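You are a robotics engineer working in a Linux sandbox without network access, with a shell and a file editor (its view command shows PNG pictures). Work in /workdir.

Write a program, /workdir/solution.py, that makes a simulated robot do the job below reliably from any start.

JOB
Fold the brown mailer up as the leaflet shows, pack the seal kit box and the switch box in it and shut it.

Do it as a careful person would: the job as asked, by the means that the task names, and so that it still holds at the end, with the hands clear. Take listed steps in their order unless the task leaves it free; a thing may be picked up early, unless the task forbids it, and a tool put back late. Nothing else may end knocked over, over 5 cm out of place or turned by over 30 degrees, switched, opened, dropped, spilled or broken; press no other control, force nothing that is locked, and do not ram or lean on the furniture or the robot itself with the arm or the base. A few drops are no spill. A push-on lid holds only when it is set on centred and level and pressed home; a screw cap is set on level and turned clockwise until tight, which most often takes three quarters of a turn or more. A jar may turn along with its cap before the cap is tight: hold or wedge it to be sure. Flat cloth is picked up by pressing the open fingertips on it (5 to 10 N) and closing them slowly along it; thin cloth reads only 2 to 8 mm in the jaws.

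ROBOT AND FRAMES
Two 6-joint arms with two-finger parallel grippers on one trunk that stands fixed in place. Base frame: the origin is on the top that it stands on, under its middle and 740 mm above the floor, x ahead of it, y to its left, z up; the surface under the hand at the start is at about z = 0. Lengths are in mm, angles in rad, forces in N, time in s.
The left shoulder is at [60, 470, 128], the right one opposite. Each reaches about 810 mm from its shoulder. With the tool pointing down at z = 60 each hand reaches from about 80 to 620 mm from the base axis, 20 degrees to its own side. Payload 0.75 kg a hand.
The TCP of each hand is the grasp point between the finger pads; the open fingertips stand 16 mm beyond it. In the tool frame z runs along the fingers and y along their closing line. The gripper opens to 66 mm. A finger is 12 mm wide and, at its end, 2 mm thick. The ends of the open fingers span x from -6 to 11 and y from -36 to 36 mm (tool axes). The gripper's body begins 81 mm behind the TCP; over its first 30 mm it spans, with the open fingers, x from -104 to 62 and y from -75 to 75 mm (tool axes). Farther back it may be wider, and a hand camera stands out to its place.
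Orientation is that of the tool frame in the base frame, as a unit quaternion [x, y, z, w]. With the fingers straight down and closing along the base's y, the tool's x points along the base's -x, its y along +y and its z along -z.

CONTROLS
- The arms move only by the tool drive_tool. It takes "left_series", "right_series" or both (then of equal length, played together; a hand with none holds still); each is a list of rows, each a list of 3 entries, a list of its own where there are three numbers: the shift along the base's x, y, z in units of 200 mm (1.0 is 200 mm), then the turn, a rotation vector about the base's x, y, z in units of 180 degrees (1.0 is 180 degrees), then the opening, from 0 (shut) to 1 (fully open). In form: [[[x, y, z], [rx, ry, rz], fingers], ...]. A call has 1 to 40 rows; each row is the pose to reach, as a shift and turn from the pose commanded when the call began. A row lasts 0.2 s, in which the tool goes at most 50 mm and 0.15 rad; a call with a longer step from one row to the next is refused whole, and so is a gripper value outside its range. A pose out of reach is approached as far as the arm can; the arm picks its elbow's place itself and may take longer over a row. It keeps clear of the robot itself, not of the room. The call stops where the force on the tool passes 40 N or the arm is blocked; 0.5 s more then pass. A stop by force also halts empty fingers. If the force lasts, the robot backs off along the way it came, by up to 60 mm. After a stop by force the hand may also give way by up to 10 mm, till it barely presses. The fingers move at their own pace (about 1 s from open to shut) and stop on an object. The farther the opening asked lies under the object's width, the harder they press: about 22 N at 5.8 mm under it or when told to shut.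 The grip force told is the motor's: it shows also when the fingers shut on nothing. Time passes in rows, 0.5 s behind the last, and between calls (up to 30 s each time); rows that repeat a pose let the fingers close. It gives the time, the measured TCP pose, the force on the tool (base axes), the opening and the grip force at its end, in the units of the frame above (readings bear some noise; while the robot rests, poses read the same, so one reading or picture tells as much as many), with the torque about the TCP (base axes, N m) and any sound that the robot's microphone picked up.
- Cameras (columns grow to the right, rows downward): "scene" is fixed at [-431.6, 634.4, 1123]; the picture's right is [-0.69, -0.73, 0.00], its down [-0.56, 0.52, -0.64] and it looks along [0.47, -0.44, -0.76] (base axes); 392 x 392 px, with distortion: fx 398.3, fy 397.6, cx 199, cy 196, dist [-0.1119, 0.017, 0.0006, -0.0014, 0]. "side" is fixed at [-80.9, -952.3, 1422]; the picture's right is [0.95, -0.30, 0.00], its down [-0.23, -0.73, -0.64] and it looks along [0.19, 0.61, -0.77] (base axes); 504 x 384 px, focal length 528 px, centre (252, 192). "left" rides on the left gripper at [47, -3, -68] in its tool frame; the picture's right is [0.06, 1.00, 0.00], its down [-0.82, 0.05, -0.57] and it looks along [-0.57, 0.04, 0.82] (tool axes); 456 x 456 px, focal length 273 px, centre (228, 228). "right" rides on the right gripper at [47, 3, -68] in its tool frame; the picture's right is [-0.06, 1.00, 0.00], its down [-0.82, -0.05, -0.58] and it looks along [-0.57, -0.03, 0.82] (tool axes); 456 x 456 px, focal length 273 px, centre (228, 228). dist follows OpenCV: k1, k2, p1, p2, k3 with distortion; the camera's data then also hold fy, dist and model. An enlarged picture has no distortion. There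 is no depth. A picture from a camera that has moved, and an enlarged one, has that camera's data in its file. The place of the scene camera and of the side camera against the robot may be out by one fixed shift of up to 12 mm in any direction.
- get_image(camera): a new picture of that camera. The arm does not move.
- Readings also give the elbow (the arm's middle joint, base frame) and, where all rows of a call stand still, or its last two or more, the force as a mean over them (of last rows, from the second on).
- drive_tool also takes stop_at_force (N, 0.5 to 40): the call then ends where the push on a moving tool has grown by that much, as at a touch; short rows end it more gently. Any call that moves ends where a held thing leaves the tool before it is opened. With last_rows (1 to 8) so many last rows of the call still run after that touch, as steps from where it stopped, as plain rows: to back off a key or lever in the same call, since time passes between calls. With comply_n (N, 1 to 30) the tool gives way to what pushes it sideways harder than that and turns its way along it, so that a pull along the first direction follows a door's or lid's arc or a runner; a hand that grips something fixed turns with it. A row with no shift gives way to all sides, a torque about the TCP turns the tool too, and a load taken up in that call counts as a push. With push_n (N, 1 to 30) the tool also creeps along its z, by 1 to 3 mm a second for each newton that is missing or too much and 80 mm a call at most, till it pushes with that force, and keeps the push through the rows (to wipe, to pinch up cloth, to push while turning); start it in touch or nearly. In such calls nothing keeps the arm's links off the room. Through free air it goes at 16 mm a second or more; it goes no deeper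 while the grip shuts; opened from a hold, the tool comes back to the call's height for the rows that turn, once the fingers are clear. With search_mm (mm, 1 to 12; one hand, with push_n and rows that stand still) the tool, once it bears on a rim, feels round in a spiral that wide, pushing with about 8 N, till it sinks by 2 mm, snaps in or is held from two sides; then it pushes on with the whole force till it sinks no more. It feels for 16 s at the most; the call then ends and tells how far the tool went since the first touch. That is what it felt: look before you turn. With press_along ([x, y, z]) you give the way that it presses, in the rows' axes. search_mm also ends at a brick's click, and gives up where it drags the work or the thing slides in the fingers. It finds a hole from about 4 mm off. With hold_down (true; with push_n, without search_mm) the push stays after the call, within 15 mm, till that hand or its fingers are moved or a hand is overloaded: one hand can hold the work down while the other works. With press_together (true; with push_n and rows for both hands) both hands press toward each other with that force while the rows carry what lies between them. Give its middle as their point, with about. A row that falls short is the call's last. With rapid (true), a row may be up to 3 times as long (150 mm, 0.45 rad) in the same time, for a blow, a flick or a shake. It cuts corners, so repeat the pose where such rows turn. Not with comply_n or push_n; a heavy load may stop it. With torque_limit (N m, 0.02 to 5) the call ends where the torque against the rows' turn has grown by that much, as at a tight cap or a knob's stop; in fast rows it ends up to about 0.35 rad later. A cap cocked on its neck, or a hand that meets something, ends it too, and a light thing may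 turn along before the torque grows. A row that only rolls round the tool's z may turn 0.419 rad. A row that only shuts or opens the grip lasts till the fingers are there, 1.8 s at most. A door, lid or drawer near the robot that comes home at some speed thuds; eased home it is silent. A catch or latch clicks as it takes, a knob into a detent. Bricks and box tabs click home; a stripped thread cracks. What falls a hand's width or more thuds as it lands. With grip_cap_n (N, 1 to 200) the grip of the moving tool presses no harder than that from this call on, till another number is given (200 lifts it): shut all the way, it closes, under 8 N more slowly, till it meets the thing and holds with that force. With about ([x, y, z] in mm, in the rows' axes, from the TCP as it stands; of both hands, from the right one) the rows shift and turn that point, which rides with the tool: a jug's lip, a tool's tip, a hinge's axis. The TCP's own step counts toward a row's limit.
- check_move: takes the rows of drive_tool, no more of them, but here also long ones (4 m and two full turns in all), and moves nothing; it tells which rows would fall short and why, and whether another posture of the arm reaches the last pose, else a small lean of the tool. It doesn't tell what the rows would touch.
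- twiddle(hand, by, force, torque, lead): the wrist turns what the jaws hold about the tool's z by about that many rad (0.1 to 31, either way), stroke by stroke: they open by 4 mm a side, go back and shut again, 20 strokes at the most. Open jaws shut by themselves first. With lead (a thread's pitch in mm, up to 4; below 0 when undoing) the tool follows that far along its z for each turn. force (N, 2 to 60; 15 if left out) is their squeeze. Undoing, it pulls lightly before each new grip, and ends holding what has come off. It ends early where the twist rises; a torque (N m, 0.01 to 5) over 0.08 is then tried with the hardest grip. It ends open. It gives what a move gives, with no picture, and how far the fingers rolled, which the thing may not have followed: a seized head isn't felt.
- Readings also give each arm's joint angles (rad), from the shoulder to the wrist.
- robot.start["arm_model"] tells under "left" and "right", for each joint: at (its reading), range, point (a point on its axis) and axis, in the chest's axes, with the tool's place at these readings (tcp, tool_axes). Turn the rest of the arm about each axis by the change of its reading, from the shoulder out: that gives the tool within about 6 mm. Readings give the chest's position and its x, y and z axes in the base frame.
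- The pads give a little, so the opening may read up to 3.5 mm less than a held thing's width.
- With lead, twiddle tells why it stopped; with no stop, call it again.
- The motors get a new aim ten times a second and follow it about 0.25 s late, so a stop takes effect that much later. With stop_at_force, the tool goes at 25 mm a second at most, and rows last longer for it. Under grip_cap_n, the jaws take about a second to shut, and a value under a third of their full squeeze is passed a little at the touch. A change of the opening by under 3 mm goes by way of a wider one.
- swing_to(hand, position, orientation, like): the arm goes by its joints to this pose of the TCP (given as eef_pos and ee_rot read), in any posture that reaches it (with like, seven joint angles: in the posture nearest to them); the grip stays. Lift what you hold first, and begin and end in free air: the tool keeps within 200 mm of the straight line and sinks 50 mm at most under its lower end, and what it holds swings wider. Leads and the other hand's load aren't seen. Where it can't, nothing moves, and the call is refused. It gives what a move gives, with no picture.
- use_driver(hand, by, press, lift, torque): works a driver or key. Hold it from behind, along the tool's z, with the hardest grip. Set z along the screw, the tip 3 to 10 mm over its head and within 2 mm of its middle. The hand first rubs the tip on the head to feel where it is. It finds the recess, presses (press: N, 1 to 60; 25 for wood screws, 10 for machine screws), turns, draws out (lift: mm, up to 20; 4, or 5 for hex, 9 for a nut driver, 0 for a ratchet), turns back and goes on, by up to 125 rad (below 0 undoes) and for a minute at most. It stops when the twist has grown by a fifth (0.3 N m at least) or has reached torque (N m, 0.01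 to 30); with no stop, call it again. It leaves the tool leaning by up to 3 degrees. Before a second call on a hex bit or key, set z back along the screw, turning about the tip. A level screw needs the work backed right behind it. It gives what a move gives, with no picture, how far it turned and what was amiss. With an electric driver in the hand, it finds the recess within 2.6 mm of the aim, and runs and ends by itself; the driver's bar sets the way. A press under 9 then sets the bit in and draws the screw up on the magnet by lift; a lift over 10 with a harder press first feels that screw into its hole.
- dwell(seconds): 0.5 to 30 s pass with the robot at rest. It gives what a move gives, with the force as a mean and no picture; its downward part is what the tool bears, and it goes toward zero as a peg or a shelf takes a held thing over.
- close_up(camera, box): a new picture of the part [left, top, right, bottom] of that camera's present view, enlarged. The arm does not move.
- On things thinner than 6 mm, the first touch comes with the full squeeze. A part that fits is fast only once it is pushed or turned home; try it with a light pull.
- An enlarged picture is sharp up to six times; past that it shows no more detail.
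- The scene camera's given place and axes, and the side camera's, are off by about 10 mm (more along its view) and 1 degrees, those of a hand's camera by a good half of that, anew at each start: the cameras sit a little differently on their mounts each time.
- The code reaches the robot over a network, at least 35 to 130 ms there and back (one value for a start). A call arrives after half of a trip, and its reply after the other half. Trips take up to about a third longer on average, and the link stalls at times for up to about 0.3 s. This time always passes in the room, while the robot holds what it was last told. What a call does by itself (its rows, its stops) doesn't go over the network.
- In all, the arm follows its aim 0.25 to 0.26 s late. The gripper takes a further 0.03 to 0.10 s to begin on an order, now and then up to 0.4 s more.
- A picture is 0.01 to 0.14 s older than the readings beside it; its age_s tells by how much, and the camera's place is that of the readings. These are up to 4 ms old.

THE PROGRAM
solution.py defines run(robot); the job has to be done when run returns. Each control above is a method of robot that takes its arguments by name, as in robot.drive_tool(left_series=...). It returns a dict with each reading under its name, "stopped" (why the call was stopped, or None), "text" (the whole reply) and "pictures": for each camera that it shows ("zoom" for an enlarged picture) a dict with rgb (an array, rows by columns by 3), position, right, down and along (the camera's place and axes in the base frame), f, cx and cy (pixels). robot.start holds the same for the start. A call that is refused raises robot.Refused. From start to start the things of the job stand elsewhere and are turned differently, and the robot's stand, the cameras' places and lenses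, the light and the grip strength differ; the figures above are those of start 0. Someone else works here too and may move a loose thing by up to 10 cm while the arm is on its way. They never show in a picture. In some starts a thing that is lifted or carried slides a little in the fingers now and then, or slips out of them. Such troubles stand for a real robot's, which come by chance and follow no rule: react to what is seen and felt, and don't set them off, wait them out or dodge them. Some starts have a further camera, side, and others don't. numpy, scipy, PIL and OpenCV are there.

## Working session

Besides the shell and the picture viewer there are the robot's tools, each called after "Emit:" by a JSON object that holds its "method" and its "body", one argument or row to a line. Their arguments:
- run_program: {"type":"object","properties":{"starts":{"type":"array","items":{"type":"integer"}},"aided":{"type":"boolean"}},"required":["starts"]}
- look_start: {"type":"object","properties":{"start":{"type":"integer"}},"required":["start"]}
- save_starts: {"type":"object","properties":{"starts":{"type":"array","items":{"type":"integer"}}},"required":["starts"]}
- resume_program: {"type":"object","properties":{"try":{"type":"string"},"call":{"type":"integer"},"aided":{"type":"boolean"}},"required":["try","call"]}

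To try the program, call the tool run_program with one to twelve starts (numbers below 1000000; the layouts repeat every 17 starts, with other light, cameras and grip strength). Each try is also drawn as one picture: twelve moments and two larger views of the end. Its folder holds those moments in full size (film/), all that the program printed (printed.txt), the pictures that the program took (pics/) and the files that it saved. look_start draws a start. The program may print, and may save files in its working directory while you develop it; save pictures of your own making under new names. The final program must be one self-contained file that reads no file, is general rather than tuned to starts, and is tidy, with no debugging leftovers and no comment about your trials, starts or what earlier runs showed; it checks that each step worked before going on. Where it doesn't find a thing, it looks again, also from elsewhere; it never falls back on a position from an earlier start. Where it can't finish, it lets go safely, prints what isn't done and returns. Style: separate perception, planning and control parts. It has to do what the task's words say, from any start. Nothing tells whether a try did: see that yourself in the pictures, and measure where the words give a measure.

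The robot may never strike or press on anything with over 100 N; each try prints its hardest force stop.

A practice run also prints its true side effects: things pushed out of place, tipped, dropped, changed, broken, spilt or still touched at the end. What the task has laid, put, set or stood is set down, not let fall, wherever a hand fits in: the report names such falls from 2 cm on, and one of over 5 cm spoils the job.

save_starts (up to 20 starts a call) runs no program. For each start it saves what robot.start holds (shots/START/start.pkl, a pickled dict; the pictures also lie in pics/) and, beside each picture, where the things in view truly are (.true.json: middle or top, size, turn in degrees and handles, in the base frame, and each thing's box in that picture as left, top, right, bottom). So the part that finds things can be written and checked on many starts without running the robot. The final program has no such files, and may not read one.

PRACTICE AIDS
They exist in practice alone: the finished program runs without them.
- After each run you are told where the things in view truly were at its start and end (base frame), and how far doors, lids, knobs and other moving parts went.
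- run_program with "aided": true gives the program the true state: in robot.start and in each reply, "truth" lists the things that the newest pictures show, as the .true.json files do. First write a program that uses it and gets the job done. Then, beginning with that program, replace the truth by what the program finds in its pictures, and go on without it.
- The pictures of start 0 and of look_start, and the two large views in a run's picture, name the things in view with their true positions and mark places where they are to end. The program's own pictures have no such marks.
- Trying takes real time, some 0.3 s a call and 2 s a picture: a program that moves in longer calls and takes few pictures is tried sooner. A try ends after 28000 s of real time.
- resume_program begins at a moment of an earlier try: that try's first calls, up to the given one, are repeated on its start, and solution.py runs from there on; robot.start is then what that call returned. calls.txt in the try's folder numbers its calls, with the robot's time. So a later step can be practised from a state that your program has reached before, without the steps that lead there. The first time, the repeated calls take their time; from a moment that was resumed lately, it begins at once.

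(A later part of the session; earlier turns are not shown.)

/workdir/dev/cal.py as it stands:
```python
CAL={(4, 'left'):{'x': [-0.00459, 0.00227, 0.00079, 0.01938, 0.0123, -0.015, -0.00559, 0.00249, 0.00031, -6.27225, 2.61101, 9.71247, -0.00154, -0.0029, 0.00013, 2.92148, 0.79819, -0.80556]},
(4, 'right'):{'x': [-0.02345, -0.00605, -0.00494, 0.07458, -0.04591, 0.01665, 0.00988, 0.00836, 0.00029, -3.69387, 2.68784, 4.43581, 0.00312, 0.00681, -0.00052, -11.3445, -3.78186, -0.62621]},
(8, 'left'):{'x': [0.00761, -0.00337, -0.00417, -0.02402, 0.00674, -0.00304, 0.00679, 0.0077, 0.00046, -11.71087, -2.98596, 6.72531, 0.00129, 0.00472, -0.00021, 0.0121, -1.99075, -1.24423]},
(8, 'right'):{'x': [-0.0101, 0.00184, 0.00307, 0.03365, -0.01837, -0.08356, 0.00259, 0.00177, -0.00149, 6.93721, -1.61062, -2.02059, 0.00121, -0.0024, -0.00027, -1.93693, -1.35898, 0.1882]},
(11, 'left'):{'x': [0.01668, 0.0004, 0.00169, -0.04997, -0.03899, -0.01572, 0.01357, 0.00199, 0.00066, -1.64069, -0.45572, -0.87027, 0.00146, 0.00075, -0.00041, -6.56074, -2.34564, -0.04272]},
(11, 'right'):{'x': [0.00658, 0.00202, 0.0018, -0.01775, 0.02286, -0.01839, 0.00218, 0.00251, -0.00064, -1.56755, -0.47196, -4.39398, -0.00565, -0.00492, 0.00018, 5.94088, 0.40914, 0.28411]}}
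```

```bash
cd /workdir; cat runs/024_start4/log.txt | cut -c1-150 | grep -v "^[0-9]* [0-9]*s .. . e[0-2]/[01] F[^M]*M([0-9,-]*) *$"; head -20 runs/023_start4/calls.txt
```

```text
#### back at call 14
  plan ('left', 40, 1) flip -0 {'shoulder': 2, 'left wing': 6, 'table': 12} 0.1s
  plan ('left', -1)  28 {} 0.0s
20 31s dr l e2/1 F[-2 8 10] g58.0/5 M(162,152,4) lbe=29
21 32s dr l e1/1 F[ 0 0 -4] g66.0/0 M(162,149,4) lbe=8
27 42s dr l e5/1 F[0 5 7] g53.4/0 M(162,147,4) lbe=12
32 50s dr r e142/34 F[-2 -2 3] g65.9/0 M(162,146,4) 
  look M(162,146,4) lbe=12
  plan ('left', 40, 1) flip 0 {'shoulder': 3, 'left wing': 6, 'table': 12} 0.1s
36 60s dr l e0/0 F[ 2 -1 1] g65.4/0 M(160,139,4) lbe=9
37 62s dr l e2/0 F[-2 2 1] g0.2/22 M(164,127,2) lbe=14
FAILED the card is not between the fingers
1 1.6 s swing_to
2 3.4 s swing_to
3 3.5 s close_up
4 3.7 s close_up
5 3.8 s get_image
6 4.0 s get_image
7 6.7 s swing_to
8 8.5 s drive_tool
9 11.0 s drive_tool
10 15.5 s drive_tool
11 17.1 s drive_tool
12 18.6 s drive_tool
13 20.1 s swing_to
14 22.0 s drive_tool
15 24.2 s drive_tool
16 27.9 s drive_tool
17 29.5 s drive_tool
18 31.2 s drive_tool
19 33.3 s swing_to
20 35.0 s drive_tool
```

```bash
cd /workdir; ls; wc -l src/* dev2/* tools/*; cat tools/mk2.sh
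```

```text
cal.pkl
dev
dev2
fits.pkl
pics
runs
shots
solution.py
src
start0
tools
view
   98 src/10_geometry.py
   87 src/20_mailer.py
  133 src/30_arm.py
  152 src/40_planner.py
  105 src/50_motion.py
   37 src/70_paths.py
  117 src/80_job.py
   97 dev2/harness.py
   25 dev2/trueeyes.py
    2 dev2/x1.py
   88 tools/dry.py
   51 tools/dry2.py
   46 tools/kfit.py
   22 tools/layouts.py
   22 tools/lib.py
    2 tools/mk.sh
    2 tools/mk2.sh
   18 tools/mont.py
   58 tools/opt.py
   88 tools/pnp.py
   16 tools/show.py
   10 tools/summ.py
    4 tools/t1.py
   15 tools/t2.py
   13 tools/t3.py
   25 tools/t4.py
   21 tools/t5.py
    7 tools/t6.py
   14 tools/t7.py
   22 tools/t8.py
   10 tools/t9.py
 1407 total
#!/bin/bash
cd /workdir; cat src/[1-5]*.py src/[78]*.py dev2/harness.py dev2/trueeyes.py "$@" > solution.py
```

```bash
cd /workdir; cat src/10_geometry.py src/20_mailer.py src/30_arm.py
```

```text
"""Fold a roll-end mailer, pack two boxes in it and shut it.

Parts, in order: geometry and models, planning, control, perception, the job.
Lengths are in mm. Angles are in degrees, except for joint angles (rad).
"""
from collections import namedtuple
from itertools import product

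import cv2
import numpy as np
from scipy.ndimage import distance_transform_edt, map_coordinates
from scipy.optimize import least_squares
from scipy.spatial import ConvexHull, cKDTree
from scipy.spatial.transform import Rotation

# =============================================================== geometry

UP = np.array([0.0, 0.0, 1.0])
SIGN = {'left': 1.0, 'right': -1.0}
OTHER = {'left': 'right', 'right': 'left'}
END = {'back': 1.0, 'front': -1.0}


class Mishap(Exception):
    """A step did not go as planned; it may be tried again after a new look."""


def unit(v):
    v = np.asarray(v, float)
    return v / np.linalg.norm(v)


def sin(a):
    return np.sin(np.radians(a))


def cos(a):
    return np.cos(np.radians(a))


def wrapped(a, period=360.0):
    return (a + period / 2) % period - period / 2


def rotvec(R):
    return cv2.Rodrigues(R)[0].ravel()


def rotation(v):
    return cv2.Rodrigues(np.asarray(v, float))[0]


def rot_y(a):
    c, s = np.cos(a), np.sin(a)
    return np.array([[c, 0, s], [0, 1, 0], [-s, 0, c]])


def rot_z(a):
    c, s = np.cos(a), np.sin(a)
    return np.array([[c, -s, 0], [s, c, 0], [0, 0, 1]])


def yawed(degrees):
    return rot_z(np.radians(degrees))


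def aim(body, x):
    """Tool axes with the gripper's body lying toward `body` and its x axis near `x`."""
    z = -unit(body)
    x = unit(np.asarray(x, float) - z * (z @ x))
    return np.column_stack([x, np.cross(z, x), z])


def tween(keys, step):
    """The key tuples with others put between them, no two more than `step` apart."""
    keys = np.array(keys, float)
    out = [keys[0]]
    for a, b in zip(keys, keys[1:]):
        n = max(1, int(np.ceil(np.abs(b - a).max() / step)))
        out += [a + (b - a) * k / n for k in range(1, n + 1)]
    return out


def cuboid(x, y, z):
    return np.array(list(product(x, y, z)), float)


def surface_points(corners, spacing):
    """Points that cover the convex hull of the corners."""
    corners = np.array(corners, float)
    points = []
    for a, b, c in corners[ConvexHull(corners).simplices]:
        n = int(max(np.linalg.norm(e) for e in (b - a, c - a, c - b)) / spacing) + 1
        points += [a + (b - a) * i / n + (c - a) * j / n for i in range(n + 1) for j in range(n + 1 - i)]
    points = np.array(points)
    _, keep = np.unique(np.round(points / (0.7 * spacing)), axis=0, return_index=True)
    return np.vstack([points[keep], corners])


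# =============================================================== the mailer
# Its frame: u runs from the front wall toward the lid, v to the left, w up.

CARD = 3.0
WALL_U, EAR_V, LID_U, TUCK_U, WING_V = 61.5, 95.0, 129.5, 249.0, 87.0
OUTER_V, TOP_V, INNER_V = 98.3, 166.3, 173.2
Panel = namedtuple('Panel', 'parent outward crease outline')


def rectangle(u0, u1, v0, v1):
    return [(u0, v0), (u1, v0), (u1, v1), (u0, v1)]


def mirrored(outline, su, sv):
    return [(su * u, sv * v) for u, v in outline]


def symmetric(half):
    return half + mirrored(half[::-1], 1, -1)


def cut_panels():
    """The panels of the blank as they lie when it is flat; parents come first."""
    wing = [(132.5, 87), (133, 91), (138, 103), (146, 114.5), (157, 126), (170, 137), (184, 145.4),
            (222, 145.4), (242.5, 87)]
    ear = [(65, 95), (65, 149), (67, 152), (112, 152), (126, 128), (127, 95)]
    inner = [(57, INNER_V), (57, 239), (44, 239), (43, 242), (23, 242), (22, 239)]
    panels = {
        'base': Panel(None, None, 0, rectangle(-WALL_U, WALL_U, -OUTER_V, OUTER_V)),
        'back': Panel('base', (1, 0), WALL_U, rectangle(WALL_U, LID_U, -EAR_V, EAR_V)),
        'lid': Panel('back', (1, 0), LID_U, rectangle(LID_U, TUCK_U, -WING_V, WING_V)),
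        'tuck': Panel('lid', (1, 0), TUCK_U,
                      symmetric([(310, 64), (308, 72), (301, 79.5), (292, 82.3), (TUCK_U, 82.3)])),
        'front': Panel('base', (-1, 0), WALL_U, symmetric([(-WALL_U, 95), (-129, 95), (-129, 10), (-122, 7)])),
    }
    for side, s in SIGN.items():
        panels[f'{side} wing'] = Panel('lid', (0, s), WING_V, mirrored(wing, 1, s))
        for end, e in END.items():
            panels[f'{side} {end} ear'] = Panel(end, (0, s), EAR_V, mirrored(ear, e, s))
        panels[f'{side} outer'] = Panel('base', (0, s), OUTER_V, rectangle(-WALL_U, WALL_U, s * OUTER_V, s * TOP_V))
        panels[f'{side} top'] = Panel(f'{side} outer', (0, s), TOP_V, rectangle(-57.5, 57.5, s * TOP_V, s * INNER_V))
        panels[f'{side} inner'] = Panel(f'{side} top', (0, s), INNER_V,
                                        mirrored(inner, 1, s) + mirrored(inner[::-1], -1, s))
    return panels


PANELS = cut_panels()
CREASES = [name for name in PANELS if name != 'base']


class Mailer:
    """One state of the mailer: where its base lies and how far each crease is folded."""

    def __init__(self, x, y, yaw, angles=None):
        self.x, self.y, self.yaw = float(x), float(y), float(yaw)
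        self.angles = {name: float((angles or {}).get(name, 0.0)) for name in CREASES}
        self.axes = yawed(yaw)
        self._frames = {'base': (self.axes, np.array([self.x, self.y, 0.0]))}

    def __getitem__(self, crease):
        return self.angles[crease]

    def bent(self, angles):
        return Mailer(self.x, self.y, self.yaw, {**self.angles, **angles})

    def placed(self, x, y, yaw):
        return Mailer(x, y, yaw, self.angles)

    def frame(self, name):
        """Rotation and shift that take a panel from the flat blank to where it is."""
        if name not in self._frames:
            panel = PANELS[name]
            du, dv = panel.outward
            fold = rotation(np.array([dv, -du, 0.0]) * np.radians(self.angles[name]))
            hinge = np.array([du * panel.crease, dv * panel.crease, CARD / 2])
            R, t = self.frame(panel.parent)
            self._frames[name] = (R @ fold, t + R @ (hinge - fold @ hinge))
        return self._frames[name]

    def point(self, name, u, v, w=CARD / 2):
        R, t = self.frame(name)
        return t + R @ (u, v, w)

    def at(self, u, v, w):
        return self.point('base', u, v, w)


# =============================================================== the arms

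JOINT_LOW = np.array([-3.054, -1.815, 0.035, -3.054, -1.8326, -3.054])
JOINT_HIGH = np.array([3.054, 1.2217, 3.1067, 3.054, 2.199, 3.054])
UPPER_ARM, FOREARM, WRIST_TO_TCP = np.array([59.55, 0.0, 300.0]), 300.0, 199.7
FULL_GAP = 66.0
TIP = np.array([2.5, 0.0, 16.0])
Way = namedtuple('Way', 'P R gap mailer')


def way(place, R, gap, mailer=None, point=TIP):
    """A waypoint that puts a point of the tool at a place, with the mailer as it should then be."""
    return Way(np.asarray(place, float) - R @ point, R, float(gap), mailer)


def shifted(w, shift):
    return w._replace(P=w.P + shift)


def backed(w, distance):
    return shifted(w, -distance * w.R[:, 2])


def fingertip(gap, side):
    """The inner edge of the end of one finger, in the tool frame."""
    return TIP + (0.0, side * gap / 2, 0.0)


def shoulder(hand):
    return np.array([60.0, 470.0 * SIGN[hand], 128.0])


def linkage(hand, q):
    """TCP, tool axes, a point on each joint's axis, and those axes, for the drawn geometry."""
    s = -SIGN[hand]
    base = rot_z(s * q[0])
    upper = base @ rot_y(q[1])
    fore = upper @ rot_y(q[2])
    rolled = fore @ rot_z(s * q[3])
    pitched = rolled @ rot_y(q[4])
    tool = pitched @ rot_z(s * q[5])
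    start = shoulder(hand)
    elbow = start + upper @ UPPER_ARM
    wrist = elbow + fore[:, 2] * FOREARM
    axes = np.array([s * UP, base[:, 1], base[:, 1], s * fore[:, 2], rolled[:, 1], s * pitched[:, 2]])
    return wrist + tool[:, 2] * WRIST_TO_TCP, tool, np.array([start, start, elbow, wrist, wrist, wrist]), axes


def reach_wrist(hand, wrist):
    """The first three joints that put the wrist at a place, or None."""
    offset = wrist - shoulder(hand)
    radius, upper = np.hypot(*offset[:2]), np.linalg.norm(UPPER_ARM)
    c = (offset @ offset - upper ** 2 - FOREARM ** 2) / (2 * upper * FOREARM)
    if abs(c) > 1:
        return None
    bend, kink = np.arccos(c), np.arctan2(UPPER_ARM[0], UPPER_ARM[2])
    pitch = np.arctan2(radius, offset[2]) - np.arctan2(FOREARM * np.sin(bend), upper + FOREARM * c)
    return np.array([-SIGN[hand] * np.arctan2(offset[1], offset[0]), pitch - kink, bend + kink])


def solve_joints(hand, P, R, flipped):
    """Joint angles for a pose, with the wrist bent one way or the other; None if out of reach."""
    s = -SIGN[hand]
    q = reach_wrist(hand, P - R[:, 2] * WRIST_TO_TCP)
    if q is None:
        return None
    M = (rot_z(s * q[0]) @ rot_y(q[1] + q[2])).T @ R
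    roll, pitch, spin = np.arctan2(M[1, 2], M[0, 2]), np.arccos(np.clip(M[2, 2], -1, 1)), np.arctan2(M[2, 1], -M[2, 0])
    if flipped:
        roll, pitch, spin = roll - np.copysign(np.pi, roll), -pitch, spin - np.copysign(np.pi, spin)
    return np.array([*q, s * roll, pitch, s * spin])


class Arm:
    """One arm as it truly is: the errors of its readings, and how its joints sag and stick.

    `errors` holds six joint offsets, the turn and shift of the hand camera on its mount,
    and the turn and shift of the arm's foot.
    """
    GIVE = 1 / np.array([130.0, 490.0, 600.0, 42.0, 100.0, 20.0])
    SAG = np.radians([0, 0.21, 0.118, 0.4, 0.35, 0])
    STICK = np.radians([0.2, 0.6, 0.3, 0.2, 0.28, 0.28])
    STICK_PER_LOAD = np.radians([0, 0.082, 0.08, 0, 0, 0])

    def __init__(self, hand):
        self.hand = hand
        self.errors = np.zeros(18)
        self.foot = shoulder(hand) * (1, 1, 0)
        self.q = np.zeros(6)
        self.heading = np.zeros(6)
        self.bias = np.zeros(6)
        self.push = np.zeros(3)
        self.gap = FULL_GAP
        self.commanded = None

    def pose(self, q, errors=None):
        e = self.errors if errors is None else errors
        P, R = linkage(self.hand, q + e[:6])[:2]
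        tilt = rotation(e[12:15])
        return self.foot + tilt @ (P - self.foot) + e[15:18], tilt @ R

    def joints(self, P, R, flipped):
        e = self.errors
        tilt = rotation(e[12:15])
        q = solve_joints(self.hand, tilt.T @ (P - e[15:18] - self.foot) + self.foot, tilt.T @ R, flipped)
        return None if q is None else q - e[:6]

    def weight_torques(self, q):
        _, R, points, axes = linkage(self.hand, q)
        start, elbow, wrist = points[[0, 2, 3]]
        masses = [(0.79, start + (elbow - start) * 0.7, 1), (0.32, elbow + (wrist - elbow) * 0.35, 2),
                  (0.41, elbow + (wrist - elbow) * 0.84, 3), (0.115, wrist + R[:, 2] * 47, 4),
                  (0.42, wrist + R @ (-34, 0, 95), 5), (0.18, wrist + R[:, 2] * 145, 5)]
        torques = np.zeros(6)
        for mass, centre, last in masses:
            moments = np.cross((centre - points) / 1000, (0, 0, -9.81 * mass))
            torques[:last + 1] += (axes * moments).sum(1)[:last + 1]
        return torques

    def order_for(self, q):
        """The joint command that brings the joints to q next, and makes the tip push as asked."""
        P, R, points, axes = linkage(self.hand, q + self.errors[:6])
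        bias = (axes * np.cross((P + R @ TIP - points) / 1000, self.push)).sum(1) * self.GIVE
        self.heading = np.clip(self.heading + (q + bias - self.q - self.bias) / np.radians(0.08), -1, 1)
        self.q, self.bias = q, bias
        weight = self.weight_torques(q)
        return q - self.SAG * weight + self.heading * (self.STICK + self.STICK_PER_LOAD * np.abs(weight)) + bias

    def rest_at(self, q):
        self.q, self.heading, self.bias, self.push = q, np.zeros(6), np.zeros(6), np.zeros(3)
        self.commanded = linkage(self.hand, q)[:2]
```

```bash
cd /workdir; cat src/40_planner.py src/50_motion.py
```

```text
# =============================================================== planning

def finger_corners(gap, side):
    return np.array([(2.5 + a * min(6 + 0.305 * d, 27), side * (gap / 2 + y), 16 - d)
                     for d in (0, 70, 90) for a in (-1, 1) for y in (0.087 * d, 2 + 0.4 * d)])


HAND_PARTS = [cuboid((-28, 28), (-75, 75), (-81, -111)), cuboid((35, 66), (-20, 20), (-60, -100)),
              cuboid((-110, -20), (-25, 25), (-81, -150)), cuboid((-35, 35), (-35, 35), (-111, -215))]
HAND_POINTS = np.vstack([surface_points(part, 14) for part in HAND_PARTS])
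FINGER_POINTS = surface_points(finger_corners(0, 1), 9)
MAST_RADIUS, MAST_FOOT, LINK_RADIUS, SHOULDER_RADIUS = 25.0, 50.0, 38.0, 105.0
Plan = namedtuple('Plan', 'hand flipped margin option')


def outline_distances(outline, origin=400):
    picture = np.ones((2 * origin, 2 * origin), np.uint8)
    cv2.fillPoly(picture, [np.round(np.array(outline)[:, ::-1] + origin).astype(np.int32)], 0)
    return distance_transform_edt(picture).astype(np.float32)


PANEL_DISTANCES = {name: outline_distances(panel.outline) for name, panel in PANELS.items()}


def panel_distance(mailer, name, points):
    R, t = mailer.frame(name)
    local = (points - t) @ R
    index = np.clip(np.round(local[:, :2]).astype(int) + 400, 0, 799)
    beside = PANEL_DISTANCES[name][index[:, 0], index[:, 1]]
    return np.hypot(beside, np.maximum(np.abs(local[:, 2] - CARD / 2) - CARD, 0))


def hand_points(P, R, gap):
    """Points on the gripper's body, and points on its fingers."""
    finger = FINGER_POINTS + (0, gap / 2, 0)
    return P + HAND_POINTS @ R.T, P + np.vstack([finger, finger * (1, -1, 1)]) @ R.T


def link_points(hand, q):
    start, elbow, wrist = linkage(hand, q)[2][[0, 2, 3]]
    return np.vstack([np.linspace(start, elbow, 8)[3:], np.linspace(elbow, wrist, 10)])


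class Planner:
    """Rates hand paths by their room from joint limits, the robot, the mailer and other things."""

    def __init__(self, arms):
        self.arms = arms
        self.table = None

    def other_arm(self, hand):
        arm = self.arms[OTHER[hand]]
        return (cKDTree(np.vstack(hand_points(*arm.pose(arm.q), arm.gap))[::2]),
                cKDTree(link_points(arm.hand, arm.q)))

    def room(self, hand, q, gap, mailer, touched=(), other=None):
        """Distances (mm) from the arm to all that it must keep off; the fingers may touch some panels."""
        body, fingers = hand_points(*self.arms[hand].pose(q), gap)
        whole, links = np.vstack([body, fingers]), link_points(hand, q)
        from_mast = np.hypot(whole[:, 0], whole[:, 1]) - np.where(whole[:, 2] < 100, MAST_FOOT, MAST_RADIUS)
        from_shoulder = np.hypot(whole[:, 0] - 60, np.abs(whole[:, 1]) - 470) + np.maximum(whole[:, 2] - 220, 0)
        room = {'table': body[:, 2].min() if 'base' in touched else whole[:, 2].min(),
                'mast': min(from_mast.min(), np.hypot(links[:, 0], links[:, 1]).min() - MAST_RADIUS - LINK_RADIUS) - 8,
                'shoulder': min(from_shoulder.min() - SHOULDER_RADIUS, (2.7 - q[2]) * 100)}
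        if self.table is not None:
            room['things'] = min(self.table.room(body if 'things' in touched else whole),
                                 self.table.room(links) - LINK_RADIUS)
        if other is not None:
            sparse = whole[::3]
            room['other arm'] = min(other[0].query(sparse, distance_upper_bound=150)[0].min(),
                                    other[0].query(links, distance_upper_bound=150)[0].min() - LINK_RADIUS,
                                    other[1].query(sparse, distance_upper_bound=150)[0].min() - LINK_RADIUS, 100) - 10
        for name in CREASES if mailer is not None else ():
            R, t = mailer.frame(name)
            if R[2, 2] > 0.998 and abs(mailer.point(name, *PANELS[name].outline[0])[2]) < 6:
                continue
            distance = panel_distance(mailer, name, body if name in touched else whole)
            room[name] = distance.min() - 0.5 * np.count_nonzero(distance == 0)
        return room

    def margins(self, hand, ways, flipped, touched=(), other=None):
        """The least room of each kind along a path, with the joints' room reckoned in mm too."""
        least, before = {}, None
        for w in ways:
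            q = self.arms[hand].joints(w.P, w.R, flipped)
            if q is None or (before is not None and np.abs(q - before).max() > 2.5):
                return {'reach': -100.0}
            before = q
            room = self.room(hand, q, w.gap, w.mailer, ('base', *touched), other)
            room['joints'] = min((q - JOINT_LOW).min(), (JOINT_HIGH - q).min(), q[2] - 0.5) * 100 - 3
            room['wrist'] = (abs(q[4]) - 0.18) * 80
            for kind, value in room.items():
                least[kind] = min(least.get(kind, np.inf), value)
        return least

    @staticmethod
    def soft_least(margins):
        values = np.minimum(list(margins.values()), 40.0)
        return -5.0 * np.log(np.exp(-values / 5.0).sum())

    def choose(self, options, path_of, touched=(), beside_other=False):
        """The best of the options. Each begins with a hand; path_of(*option) gives its waypoints."""
        best = None
        for option in options:
            hand, ways = option[0], path_of(*option)
            other = self.other_arm(hand) if beside_other else None
            for flipped in (False, True):
                margin = self.soft_least(self.margins(hand, ways, flipped, touched, other))
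                if best is None or margin > best.margin:
                    best = Plan(hand, flipped, margin, option)
        return best

    def raised(self, hand, q, height, radius=None, bearing=None):
        """q with the wrist moved up to a height, and drawn in or round if asked."""
        offset = linkage(hand, q)[2][3] - shoulder(hand)
        out = min(np.hypot(*offset[:2]), 470.0) if radius is None else radius
        angle = np.arctan2(offset[1], offset[0]) if bearing is None else -SIGN[hand] * bearing
        wrist = shoulder(hand) + (out * np.cos(angle), out * np.sin(angle), max(offset[2], height - 128))
        first = reach_wrist(hand, wrist)
        return q if first is None else np.r_[first, q[3:]]

    def route(self, hand, goal, gap, mailer, touched=()):
        """Postures to swing through, the goal included, that keep the arm clear on its way there."""
        start, other = self.arms[hand].q, self.other_arm(hand)

        def clearance(q):
            return min(self.room(hand, q, gap, mailer, touched, other).values())

        wanted = min(25.0, clearance(start) - 3, clearance(goal) - 3)
        routes = [[goal]]
        for height in (340, 440, 520):
            a, b = self.raised(hand, start, height), self.raised(hand, goal, height)
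            routes += [[a, goal], [b, goal], [a, b, goal]]
        for bearing in (0.4, -0.1):
            c, d = (self.raised(hand, q, 480, 330, bearing) for q in (start, goal))
            routes += [[c, d, goal], [self.raised(hand, start, 480), c, d, self.raised(hand, goal, 480), goal]]
        best = (-np.inf, None)
        for route in routes:
            least = np.inf
            for q in tween([start, *route], 0.1)[1:-1]:
                least = min(least, clearance(q))
                if least <= best[0]:
                    break
            if least >= wanted:
                return route
            if least > best[0]:
                best = (least, route)
        if best[0] < min(0.0, wanted - 10):
            raise Mishap(f'no clear way for the {hand} arm')
        return best[1]


# =============================================================== control

class Rig:
    """Moves the arms along waypoints given in the true base frame."""

    def __init__(self, robot):
        self.robot = robot
        self.reading = robot.start
        self.arms = {hand: Arm(hand) for hand in SIGN}
        self.planner = Planner(self.arms)
        self.heard = ''
        for hand, arm in self.arms.items():
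            arm.rest_at(self.joints(hand))

    def joints(self, hand):
        return np.array(self.reading[f'{hand}_joint angles'])[[0, 1, 3, 4, 5, 6]]

    def gap(self, hand):
        return self.reading[f'{hand}_finger_gap']

    def here(self, hand):
        arm = self.arms[hand]
        return Way(*arm.pose(arm.q), arm.gap, None)

    def call(self, control, hands=(), **arguments):
        try:
            self.reading = getattr(self.robot, control)(**arguments)
        except self.robot.Refused as refusal:
            self.give_up(hands, f'{control} was refused: {refusal}')
        self.heard += self.reading['text']
        if self.reading['stopped'] or 'out of reach' in self.reading['text']:
            self.give_up(hands, self.reading['stopped'] or 'a pose was out of reach')

    def give_up(self, hands, why):
        for hand in hands:
            self.arms[hand].rest_at(self.joints(hand))
        raise Mishap(why)

    def wait(self, seconds):
        self.call('dwell', seconds=seconds)

    def swing(self, hand, goal):
        """Joint-space move, in pieces short enough for the tool to keep near its straight line."""
        arm = self.arms[hand]
        path = np.array([linkage(hand, q)[0] for q in np.linspace(arm.q, goal, 9)])
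        bulge = np.linalg.norm(path - np.linspace(path[0], path[-1], 9), axis=1).max()
        if bulge > 150 or path[:, 2].min() < min(path[0, 2], path[-1, 2]) - 35:
            self.swing(hand, (arm.q + goal) / 2)
            return self.swing(hand, goal)
        order = arm.order_for(goal)
        P, R = linkage(hand, order)[:2]
        self.call('swing_to', [hand], hand=hand, position=P.tolist(),
                  orientation=Rotation.from_matrix(R).as_quat().tolist(), like=[*order[:2], 0.0, *order[2:]])
        arm.commanded = (P, R)

    def travel(self, hand, w, flipped, mailer, touched=()):
        """Through free air to a waypoint; the grip stays as it is."""
        goal = self.arms[hand].joints(w.P, w.R, flipped)
        if goal is None:
            raise Mishap('a pose is out of reach')
        self.travel_to(hand, goal, mailer, touched)

    def travel_to(self, hand, goal, mailer, touched=()):
        if np.abs(goal - self.arms[hand].q).max() > 0.01:
            for q in self.planner.route(hand, goal, self.arms[hand].gap, mailer, touched):
                self.swing(hand, q)

    def follow(self, hand, ways, step=20.0, turn=7.0, hold=0, **options):
        """Along straight lines through the waypoints, by at most `step` mm and `turn` degrees a row."""
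        arm = self.arms[hand]
        flipped = arm.q[4] + arm.errors[4] < 0
        last, q, targets = self.here(hand), arm.q, []
        for w in ways:
            goal = arm.joints(w.P, w.R, flipped)
            if goal is None:
                raise Mishap('a pose is out of reach')
            shift, spin = w.P - last.P, rotvec(w.R @ last.R.T)
            n = int(max(np.linalg.norm(shift) / step, np.degrees(np.linalg.norm(spin)) / turn,
                        np.abs(goal - q).max() / 0.2) - 1e-3) + 1
            targets += [(arm.joints(last.P + shift * k / n, rotation(spin * k / n) @ last.R, flipped), w.gap)
                        for k in range(1, n + 1)]
            last, q = w, goal
        rows, (P0, R0) = [], arm.commanded
        for q, gap in targets + targets[-1:] * hold:
            P, R = linkage(hand, arm.order_for(q))[:2]
            spin = rotvec(R @ R0.T)
            n = int(max(np.linalg.norm(P - P0) / 48, np.linalg.norm(spin) / 0.145)) + 1
            rows += [(P0 + (P - P0) * k / n, rotation(spin * k / n) @ R0, gap) for k in range(1, n + 1)]
            P0, R0 = P, R
        for first in range(0, len(rows), 20):
            part, (P0, R0) = rows[first:first + 20], arm.commanded
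            series = [[((P - P0) / 200).tolist(), (rotvec(R @ R0.T) / np.pi).tolist(), gap / FULL_GAP]
                      for P, R, gap in part]
            arm.gap = part[-1][2]
            self.call('drive_tool', [hand], **{f'{hand}_series': series}, **options)
            arm.commanded = part[-1][:2]

    def grip(self, hand, gap, force=200):
        self.follow(hand, [self.here(hand)._replace(gap=gap)], hold=3, grip_cap_n=force)

    def press(self, hand, newtons):
        """From the next move on, the fingertips bear down with this force."""
        self.arms[hand].push = -newtons * UP
```

```bash
cd /workdir; cat src/70_paths.py src/80_job.py dev2/harness.py dev2/trueeyes.py dev2/x1.py
```

```text
# =============================================================== hand paths for the folds

Grasp = namedtuple('Grasp', 'panel point slant facing')


def pinch_way(mailer, grasp, gap=0.0):
    """The fingers pinch a panel at a point; the hand lies in the panel's plane, toward `slant`."""
    R, _ = mailer.frame(grasp.panel)
    body = np.array([cos(grasp.slant), sin(grasp.slant), 0.0])
    return way(mailer.point(grasp.panel, *grasp.point), R @ aim(body, grasp.facing * np.cross(UP, body)), gap, mailer)


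def fold_ways(mailer, grasp, creases, keys, step=6.0):
    """The pinched panel is led through the key angles of the creases."""
    return [pinch_way(mailer.bent(dict(zip(creases, key))), grasp) for key in tween(keys, step)]


def ear_grasp(side, end, height, out, slant, facing=1):
    s, e = SIGN[side], END[end]
    return Grasp(f'{side} {end} ear', (e * (WALL_U + height), s * (EAR_V + out)),
                 np.degrees(np.arctan2(s * cos(slant), e * sin(slant))), facing * s * e)


def span_way(mailer, name, u, width, facing, tilt, outward=0.0, height=3.0, squeeze=0.0):
    """One fingertip stands on a flat flap's crease, the other at its free edge; tilting lifts the edge."""
    s = PANELS[name].outward[1]
    opening = min(FULL_GAP, width + 5)
    R = mailer.axes @ aim((0, -s * sin(tilt), cos(tilt)), (facing, 0, 0))
    inner_tip = fingertip(opening + 1, s * facing)
    place = mailer.at(u, s * (PANELS[name].crease + width + outward - opening - 1), height)
    return way(place, R, opening - squeeze, mailer, inner_tip)


def side_wall_state(mailer, side, outer, roll):
    return mailer.bent({f'{side} outer': outer, f'{side} top': roll / 2, f'{side} inner': roll / 2})


# =============================================================== the job

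WORK_PLACE = (285.0, 0.0, 0.0)


class Job:
    def __init__(self, robot):
        self.rig = Rig(robot)
        self.planner = self.rig.planner
        self.eyes = Eyes(self.rig)
        self.mailer = None

    def look(self, expected=None):
        self.mailer = self.eyes.mailer(self.mailer.bent(expected or {}))

    def choose(self, options, path_of, touched=(), beside_other=False):
        plan = self.planner.choose(options, path_of, touched, beside_other)
        if plan.margin < -25:
            raise Mishap('no hand has room for this')
        return plan

    def take_hold(self, plan, w, opening, touched=()):
        """Bring the open fingers over a panel along their own length, and pinch it."""
        rig, hand = self.rig, plan.hand
        w = w._replace(gap=opening)
        rig.travel(hand, backed(w, 70), plan.flipped, self.mailer, touched)
        rig.follow(hand, [backed(w, 60), backed(w, 45), backed(w, 30), w], step=15)
        rig.grip(hand, 0)
        if not 1.0 < rig.gap(hand) < 6.0:
            raise Mishap('the card is not between the fingers')

    def let_go(self, hand, opening=20.0):
        self.rig.grip(hand, opening)
        self.rig.follow(hand, [backed(self.rig.here(hand), 70)])

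    def lift_flap(self, name, u, width, tilts):
        """Raise the free edge of a flat flap off the table, so that a finger fits under it."""
        rig = self.rig

        def path(hand, facing):
            return [span_way(self.mailer, name, u, width, facing, *key)
                    for key in ((-2, 4, 90), (-2, 0, 3), (tilts[-1] / 2, 0, 4), (tilts[-1] - 2, 0, 4))]

        plan = self.choose(product(SIGN, (1, -1)), path, (name,))
        hand, facing = plan.option

        def at(tilt, outward, *more):
            return span_way(self.mailer, name, u, width, facing, tilt - 2.2, outward, *more)

        rig.travel(hand, at(0, 6, 70), plan.flipped, self.mailer)
        for k, tilt in enumerate(tilts):
            nudge = -2.0 - 3.0 * k
            rig.follow(hand, [at(-0.4, nudge + 8, z) for z in (30, 12, 7, 3.6)])
            rig.follow(hand, [at(-0.4, nudge, 3.3)], step=2)
            rig.press(hand, 20)
            rig.follow(hand, [at(0, nudge)])
            rig.follow(hand, [at(0, nudge, 3, 3.5)], hold=1, grip_cap_n=8)
            rig.follow(hand, [at(a, nudge, 3 + 1.5 * sin(a), 3.5 + 0.08 * a) for (a,) in tween([[0], [tilt]], 7)[1:]])
            rig.press(hand, 0)
            rig.follow(hand, [at(tilt, nudge, 8)._replace(gap=FULL_GAP)])
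            rig.follow(hand, [at(tilt, nudge + 2, 30)._replace(gap=FULL_GAP)])
        rig.follow(hand, [at(0, 2, 80)._replace(gap=FULL_GAP)])

    def raise_wall(self, end):
        """Raise the front or back wall by one of its ears, and bend it on till it stands by itself."""
        rig = self.rig
        lifting, bending = [(0, 48), (20, 40), (55, 18)], [(55, 18), (90, 0), (146, -15)]

        def path(hand, slant, facing, step=20):
            grasp, creases = ear_grasp(hand, end, 34, 38, slant, facing), (end, f'{hand} {end} ear')
            first = fold_ways(self.mailer, grasp, creases, lifting, step)
            return ([backed(first[0], 70)] + first +
                    fold_ways(self.mailer.placed(*WORK_PLACE), grasp, creases, bending, step))

        ears = [f'{side} {end} ear' for side in SIGN]
        side = self.choose(product(SIGN, (32, 40), (1, -1)), path, ears + ['left wing', 'right wing']).hand
        ear = f'{side} {end} ear'
        self.lift_flap(ear, 90 * END[end], 57, (28, 45))
        self.look({ear: 22})
        plan = self.choose(product([side], (32, 36, 40, 45), (1, -1)), path, ears + ['left wing', 'right wing'])
        grasp, creases = ear_grasp(side, end, 34, 38, *plan.option[1:]), (end, ear)
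        ways = fold_ways(self.mailer, grasp, creases, lifting)
        self.take_hold(plan, ways[0], FULL_GAP)
        rig.follow(side, ways)
        self.mailer = self.mailer.placed(*WORK_PLACE)
        onward = fold_ways(self.mailer, grasp, creases, bending)
        if np.linalg.norm(onward[0].P - ways[-1].P) > 15:
            rig.follow(side, [shifted(ways[-1], 15 * UP), shifted(onward[0], 15 * UP)], step=12, turn=4)
        rig.follow(side, onward)
        rig.wait(25)
        rig.follow(side, fold_ways(self.mailer, grasp, creases, [bending[-1], (86, 0)]))
        self.let_go(side)
        self.look({end: 82, ear: 0})

    def fold_ear(self, side, end):
        ear = f'{side} {end} ear'
        creases, start = (end, ear), (self.mailer[end], self.mailer[ear])
        keys = [start, (70, 35), (72, 132)] if end == 'back' else [start, (82, 70), (82, 135)]

        def path(hand, grasp):
            ways = fold_ways(self.mailer, grasp, creases, keys, 10)
            return [backed(ways[0], 70)] + ways

        slants = (28, 40, 44, 48, 52) if end == 'back' else (60, 75)
        grasps = [ear_grasp(side, end, height, out, slant, facing) for (height, out), slant, facing
                  in product(((44, 38), (34, 43)), slants, (1, -1))]
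        plan = self.choose(product([side], grasps), path, (ear, f'{side} wing'))
        grasp = plan.option[1]
        ways = fold_ways(self.mailer, grasp, creases, keys)
        self.take_hold(plan, ways[0], 30)
        self.rig.follow(side, ways)
        self.rig.wait(20)
        self.rig.follow(side, fold_ways(self.mailer, grasp, creases, [keys[-1], (start[0], 80)]))
        self.let_go(side)
        self.look({ear: 80})


# ---- practice harness
import pickle,os,time
np.set_printoptions(precision=1,suppress=True,linewidth=200)
exec(open('/workdir/dev/cal.py').read())
TRUTH_NAME={'back':'back wall','front':'front wall','lid':'lid','tuck':'tuck flap'}
for _n in SIGN: TRUTH_NAME.update({_n+' wing':_n+' lid wing',_n+' back ear':_n+' back ear',_n+' front ear':_n+' front ear',_n+' outer':_n+' outer wall',_n+' top':_n+' wall top',_n+' inner':_n+' inner wall'})
SHORT={n:''.join(w[0] for w in n.split()) if ' ' in n else n[:2] for n in CREASES}
def log(*a):
    with open('log.txt','a') as f: print(*a,file=f)
def things(r):
    t=r.get('truth') or []
    if isinstance(t,dict): t=t['things']
    return {x['name'].replace('brown mailer ',''):x for x in t}
def brief(m,ref=None): return 'M(%.0f,%.0f,%.0f) '%(m.x,m.y,m.yaw)+' '.join('%s=%.0f'%(SHORT[n],m[n]) for n in CREASES if (abs(m[n])>2 if ref is None else abs(m[n]-ref[n])>1.5))
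class Proxy:
    """counts calls, keeps the newest truth"""
    def __init__(s,robot): s.robot=robot; s.n=0; s.start=robot.start; s.Refused=robot.Refused; s.T={}; s.note(robot.start); s.dry=bool(robot.start.get('dry')); s.shown=None
    def note(s,r):
        T=things(r); s.T.update(T); s.fresh=set(T)
    def __getattr__(s,k):
        f=getattr(s.robot,k)
        def call(**kw):
            if k not in('get_image','close_up'): s.n+=1
            r=f(**kw); s.note(r); return r
        return call
    def truth(s):
        T=s.T; t=T['brown mailer']; A={n:T[k]['now'] for n,k in TRUTH_NAME.items() if k in T}; yaw=t['yaw']+90
        m=Mailer(*t['centre'][:2],yaw,A); a=[];b=[]
        for n,(u,v) in CENTRE.items():
            k=TRUTH_NAME.get(n,'brown mailer')
            if k in s.fresh and t['tilt']<1.5: a.append(Mailer(0,0,0,A).point(n,u,v)[:2]); b.append(T[k]['centre'][:2])
        if len(a)>5:
            a=np.array(a); b=np.array(b,float); a0=a-a.mean(0); b0=b-b.mean(0); th=np.arctan2((a0[:,0]*b0[:,1]-a0[:,1]*b0[:,0]).sum(),(a0*b0).sum())
            c=b.mean(0)-rot_z(th)[:2,:2]@a.mean(0)
            if abs(wrapped(np.degrees(th)-yaw))<1: m=m.placed(*c,np.degrees(th))
        return m
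CENTRE={'base':(0,0),'back':(95.5,0),'lid':(189.6,0),'tuck':(279.7,0),'front':(-95,0)}
for _n,_s in SIGN.items(): CENTRE.update({_n+' outer':(0,132.4*_s),_n+' top':(0,169.9*_s),_n+' inner':(0,206.5*_s),_n+' wing':(189.6,112.5*_s),_n+' back ear':(94.2,122.6*_s),_n+' front ear':(-94.2,122.6*_s)})
def spy():
    call=Rig.call
    def logged(s,control,hands=(),**kw):
        why=''
        try: call(s,control,hands,**kw)
        except Mishap as e: why=' MISHAP %s'%e; raise
        finally:
            r=s.reading; R=s.robot; txt=''
            for h in hands:
                a=s.arms[h]; P,Q=a.pose(s.joints(h)); P0,Q0=a.pose(a.q)
                txt+=' %s e%.0f/%.0f F%s g%.1f/%.0f'%(h[0],np.linalg.norm(P-P0),np.degrees(np.linalg.norm(rotvec(Q.T@Q0))),str(np.round(r[h+'_wrist_force']).astype(int)).replace('  ',' '),r[h+'_finger_gap'],r[h+'_grip_force'])
            if 'brown mailer' in R.T and not R.dry:
                m=R.truth(); t=R.T['brown mailer']; txt+=' '+brief(m,R.shown)+(' tilt%d z%d'%(t['tilt'],t['centre'][2]) if t['tilt']>1.5 or t['centre'][2]>3 else ''); R.shown=m
            ex=[l for l in r['text'].split('\n') if l and not l.startswith(('left_','right_','chest','time','stops so')) and 'joints allow' not in l]
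            log('%d %.0fs %s%s%s%s'%(R.n,r['time'],control[:2],txt,why,' NOTE %s'%str(ex)[:200] if ex else ''))
    Rig.call=logged
    choose=Planner.choose
    def chosen(s,options,path_of,touched=(),beside_other=False):
        t=time.process_time(); p=choose(s,options,path_of,touched,beside_other); W=s.margins(p.hand,path_of(*p.option),p.flipped,touched,s.other_arm(p.hand) if beside_other else None)
        log('  plan',str(p.option).replace('np.float64','')[:130],'flip' if p.flipped else '','%.0f'%p.margin,{k:int(v) for k,v in sorted(W.items(),key=lambda t:t[1]) if v<15},'%.1fs'%(time.process_time()-t)); return p
    Planner.choose=chosen
def freeze(o):
    if isinstance(o,Proxy): return ('@robot',)
    if isinstance(o,tuple) and hasattr(o,'_fields'): return ('@nt',type(o).__name__,[freeze(x) for x in o])
    if type(o).__name__ in globals() and hasattr(o,'__dict__') and type(o).__module__==Rig.__module__:
        if id(o) in SEEN: return ('@ref',id(o))
        SEEN[id(o)]=1; return ('@obj',type(o).__name__,id(o),{k:freeze(v) for k,v in o.__dict__.items()})
    if isinstance(o,dict): return {k:freeze(v) for k,v in o.items()}
    if isinstance(o,list): return [freeze(v) for v in o]
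    return o
def thaw(o,R):
    if isinstance(o,tuple) and o and isinstance(o[0],str):
        if o[0]=='@robot': return R
        if o[0]=='@nt': return globals()[o[1]](*[thaw(x,R) for x in o[2]])
        if o[0]=='@ref': return SEEN[o[1]]
        if o[0]=='@obj':
            C=globals()[o[1]]; x=SEEN[o[2]]=C.__new__(C); x.__dict__.update({k:thaw(v,R) for k,v in o[3].items()}); return x
    if isinstance(o,dict): return {k:thaw(v,R) for k,v in o.items()}
    if isinstance(o,list): return [thaw(v,R) for v in o]
    return o
SEEN={}
def staged(robot,stages,resume=None,S=None):
    """stages: list of (name, function of job); resume: (run folder, checkpoint name)"""
    spy(); R=Proxy(robot)
    if resume:
        D=pickle.load(open('/workdir/runs/%s/ck_%s.pkl'%resume,'rb')); SEEN.clear(); J=thaw(D['J'],R); R.n=D['n']; R.T=D['T']|(R.T if not R.dry else {})
        if R.dry: robot.q={h:solve_joints(h,*a.commanded,a.q[4]<0) for h,a in J.rig.arms.items()}
    else:
        J=Job(R)
        if S is not None:
            for h,a in J.rig.arms.items(): a.errors=np.array(CAL.get((S,h),{'x':np.zeros(18)})['x'])
            J.mailer=R.truth()
    if R.dry: robot.job=J
    for name,f in stages:
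        if not R.dry: SEEN.clear(); J.rig.heard=''; pickle.dump(dict(J=freeze(J),n=R.n,T=R.T),open('ck_%s.pkl'%name,'wb'))
        log('#### %s at call %d'%(name,R.n))
        try: f(J)
        except Mishap as e: log('FAILED',e); J.eyes.snap(J.mailer); return

def view_pose(hand,target,distance=380,elevation=58,bearing=110):
    s=SIGN[hand]; d=np.array([cos(elevation)*cos(bearing),s*cos(elevation)*sin(bearing),sin(elevation)])
    sight=unit([-0.36,0,0.93]); z=-d; top=unit(UP-z*(z@UP)); F=np.column_stack([-top,np.cross(z,-top),z]); R=F@rot_y(np.radians(21))
    return way(np.array(target)+d*distance,R,66,None,np.array([47,0,-68.]))
class Eyes:
    def __init__(s,rig): s.rig=rig; s.fixed={k:{a:b for a,b in p.items() if a!='rgb'} for k,p in rig.robot.start['pictures'].items() if k in('scene','side')}; s.k=0
    def zoom(s,cam,P,half):
        p=s.fixed[cam]; d=np.array(P)-p['position']; z=d@p['along']; x,y=p['cx']+p['f']*(d@p['right'])/z,p['cy']+p['f']*(d@p['down'])/z; w=p['f']*half/np.linalg.norm(d); H,W={'scene':(392,392),'side':(384,504)}[cam]
        return s.rig.robot.close_up(camera=cam,box=[int(np.clip(x-w,0,W-10)),int(np.clip(y-w,0,H-10)),int(np.clip(x+w,10,W)),int(np.clip(y+w,10,H))])['pictures']['zoom']
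    def snap(s,m,half=170,at=(0,0,50)):
        if not s.rig.robot.dry: return [(c,s.zoom(c,m.at(*at),half)) for c in s.fixed]
    def mailer(s,guess):
        rig=s.rig; R=rig.robot
        for h in SIGN:
            if rig.arms[h].gap<66: rig.grip(h,66)
            rig.travel(h,view_pose(h,(270,0,50),400,58,100),False,guess)
        if R.dry: return guess
        pics=s.snap(guess,270,(40,0,50))+[(h,R.get_image(camera=h)['pictures'][h]) for h in SIGN]; m=R.truth()
        pickle.dump(dict(pics=pics,q={h:rig.joints(h) for h in SIGN},errors={h:a.errors for h,a in rig.arms.items()},truth=(m.x,m.y,m.yaw,m.angles),guess=(guess.x,guess.y,guess.yaw,guess.angles),T=R.T),open('look_%03d.pkl'%R.n,'wb'))
        log('  look',brief(m)); return m
def move_box(J,h,c,yaw,goal,gyaw,z=0):
    rig=J.rig; W=lambda p,a,z,g:way((p[0],p[1],z),aim(UP,(cos(a),sin(a),0)),g)
    rig.travel(h,W(c,yaw,100,66),False,J.mailer); rig.follow(h,[W(c,yaw,k,66) for k in (40,14,5)]); rig.grip(h,0,15)
    rig.follow(h,[W(c,yaw,100,0),W(goal,gyaw,100,0)]+[W(goal,gyaw,z+k,0) for k in (25,10,5)],step=30); rig.grip(h,60); rig.follow(h,[W(goal,gyaw,110,60)],step=30)
def run(robot): staged(robot,[('back',lambda J:J.raise_wall('back')),('front',lambda J:J.raise_wall('front')),
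   ('e1',lambda J:J.fold_ear('left','back')),('e2',lambda J:J.fold_ear('right','back')),('e3',lambda J:J.fold_ear('left','front')),('e4',lambda J:J.fold_ear('right','front')),('end',lambda J:0)],('023_start4','back'))
```

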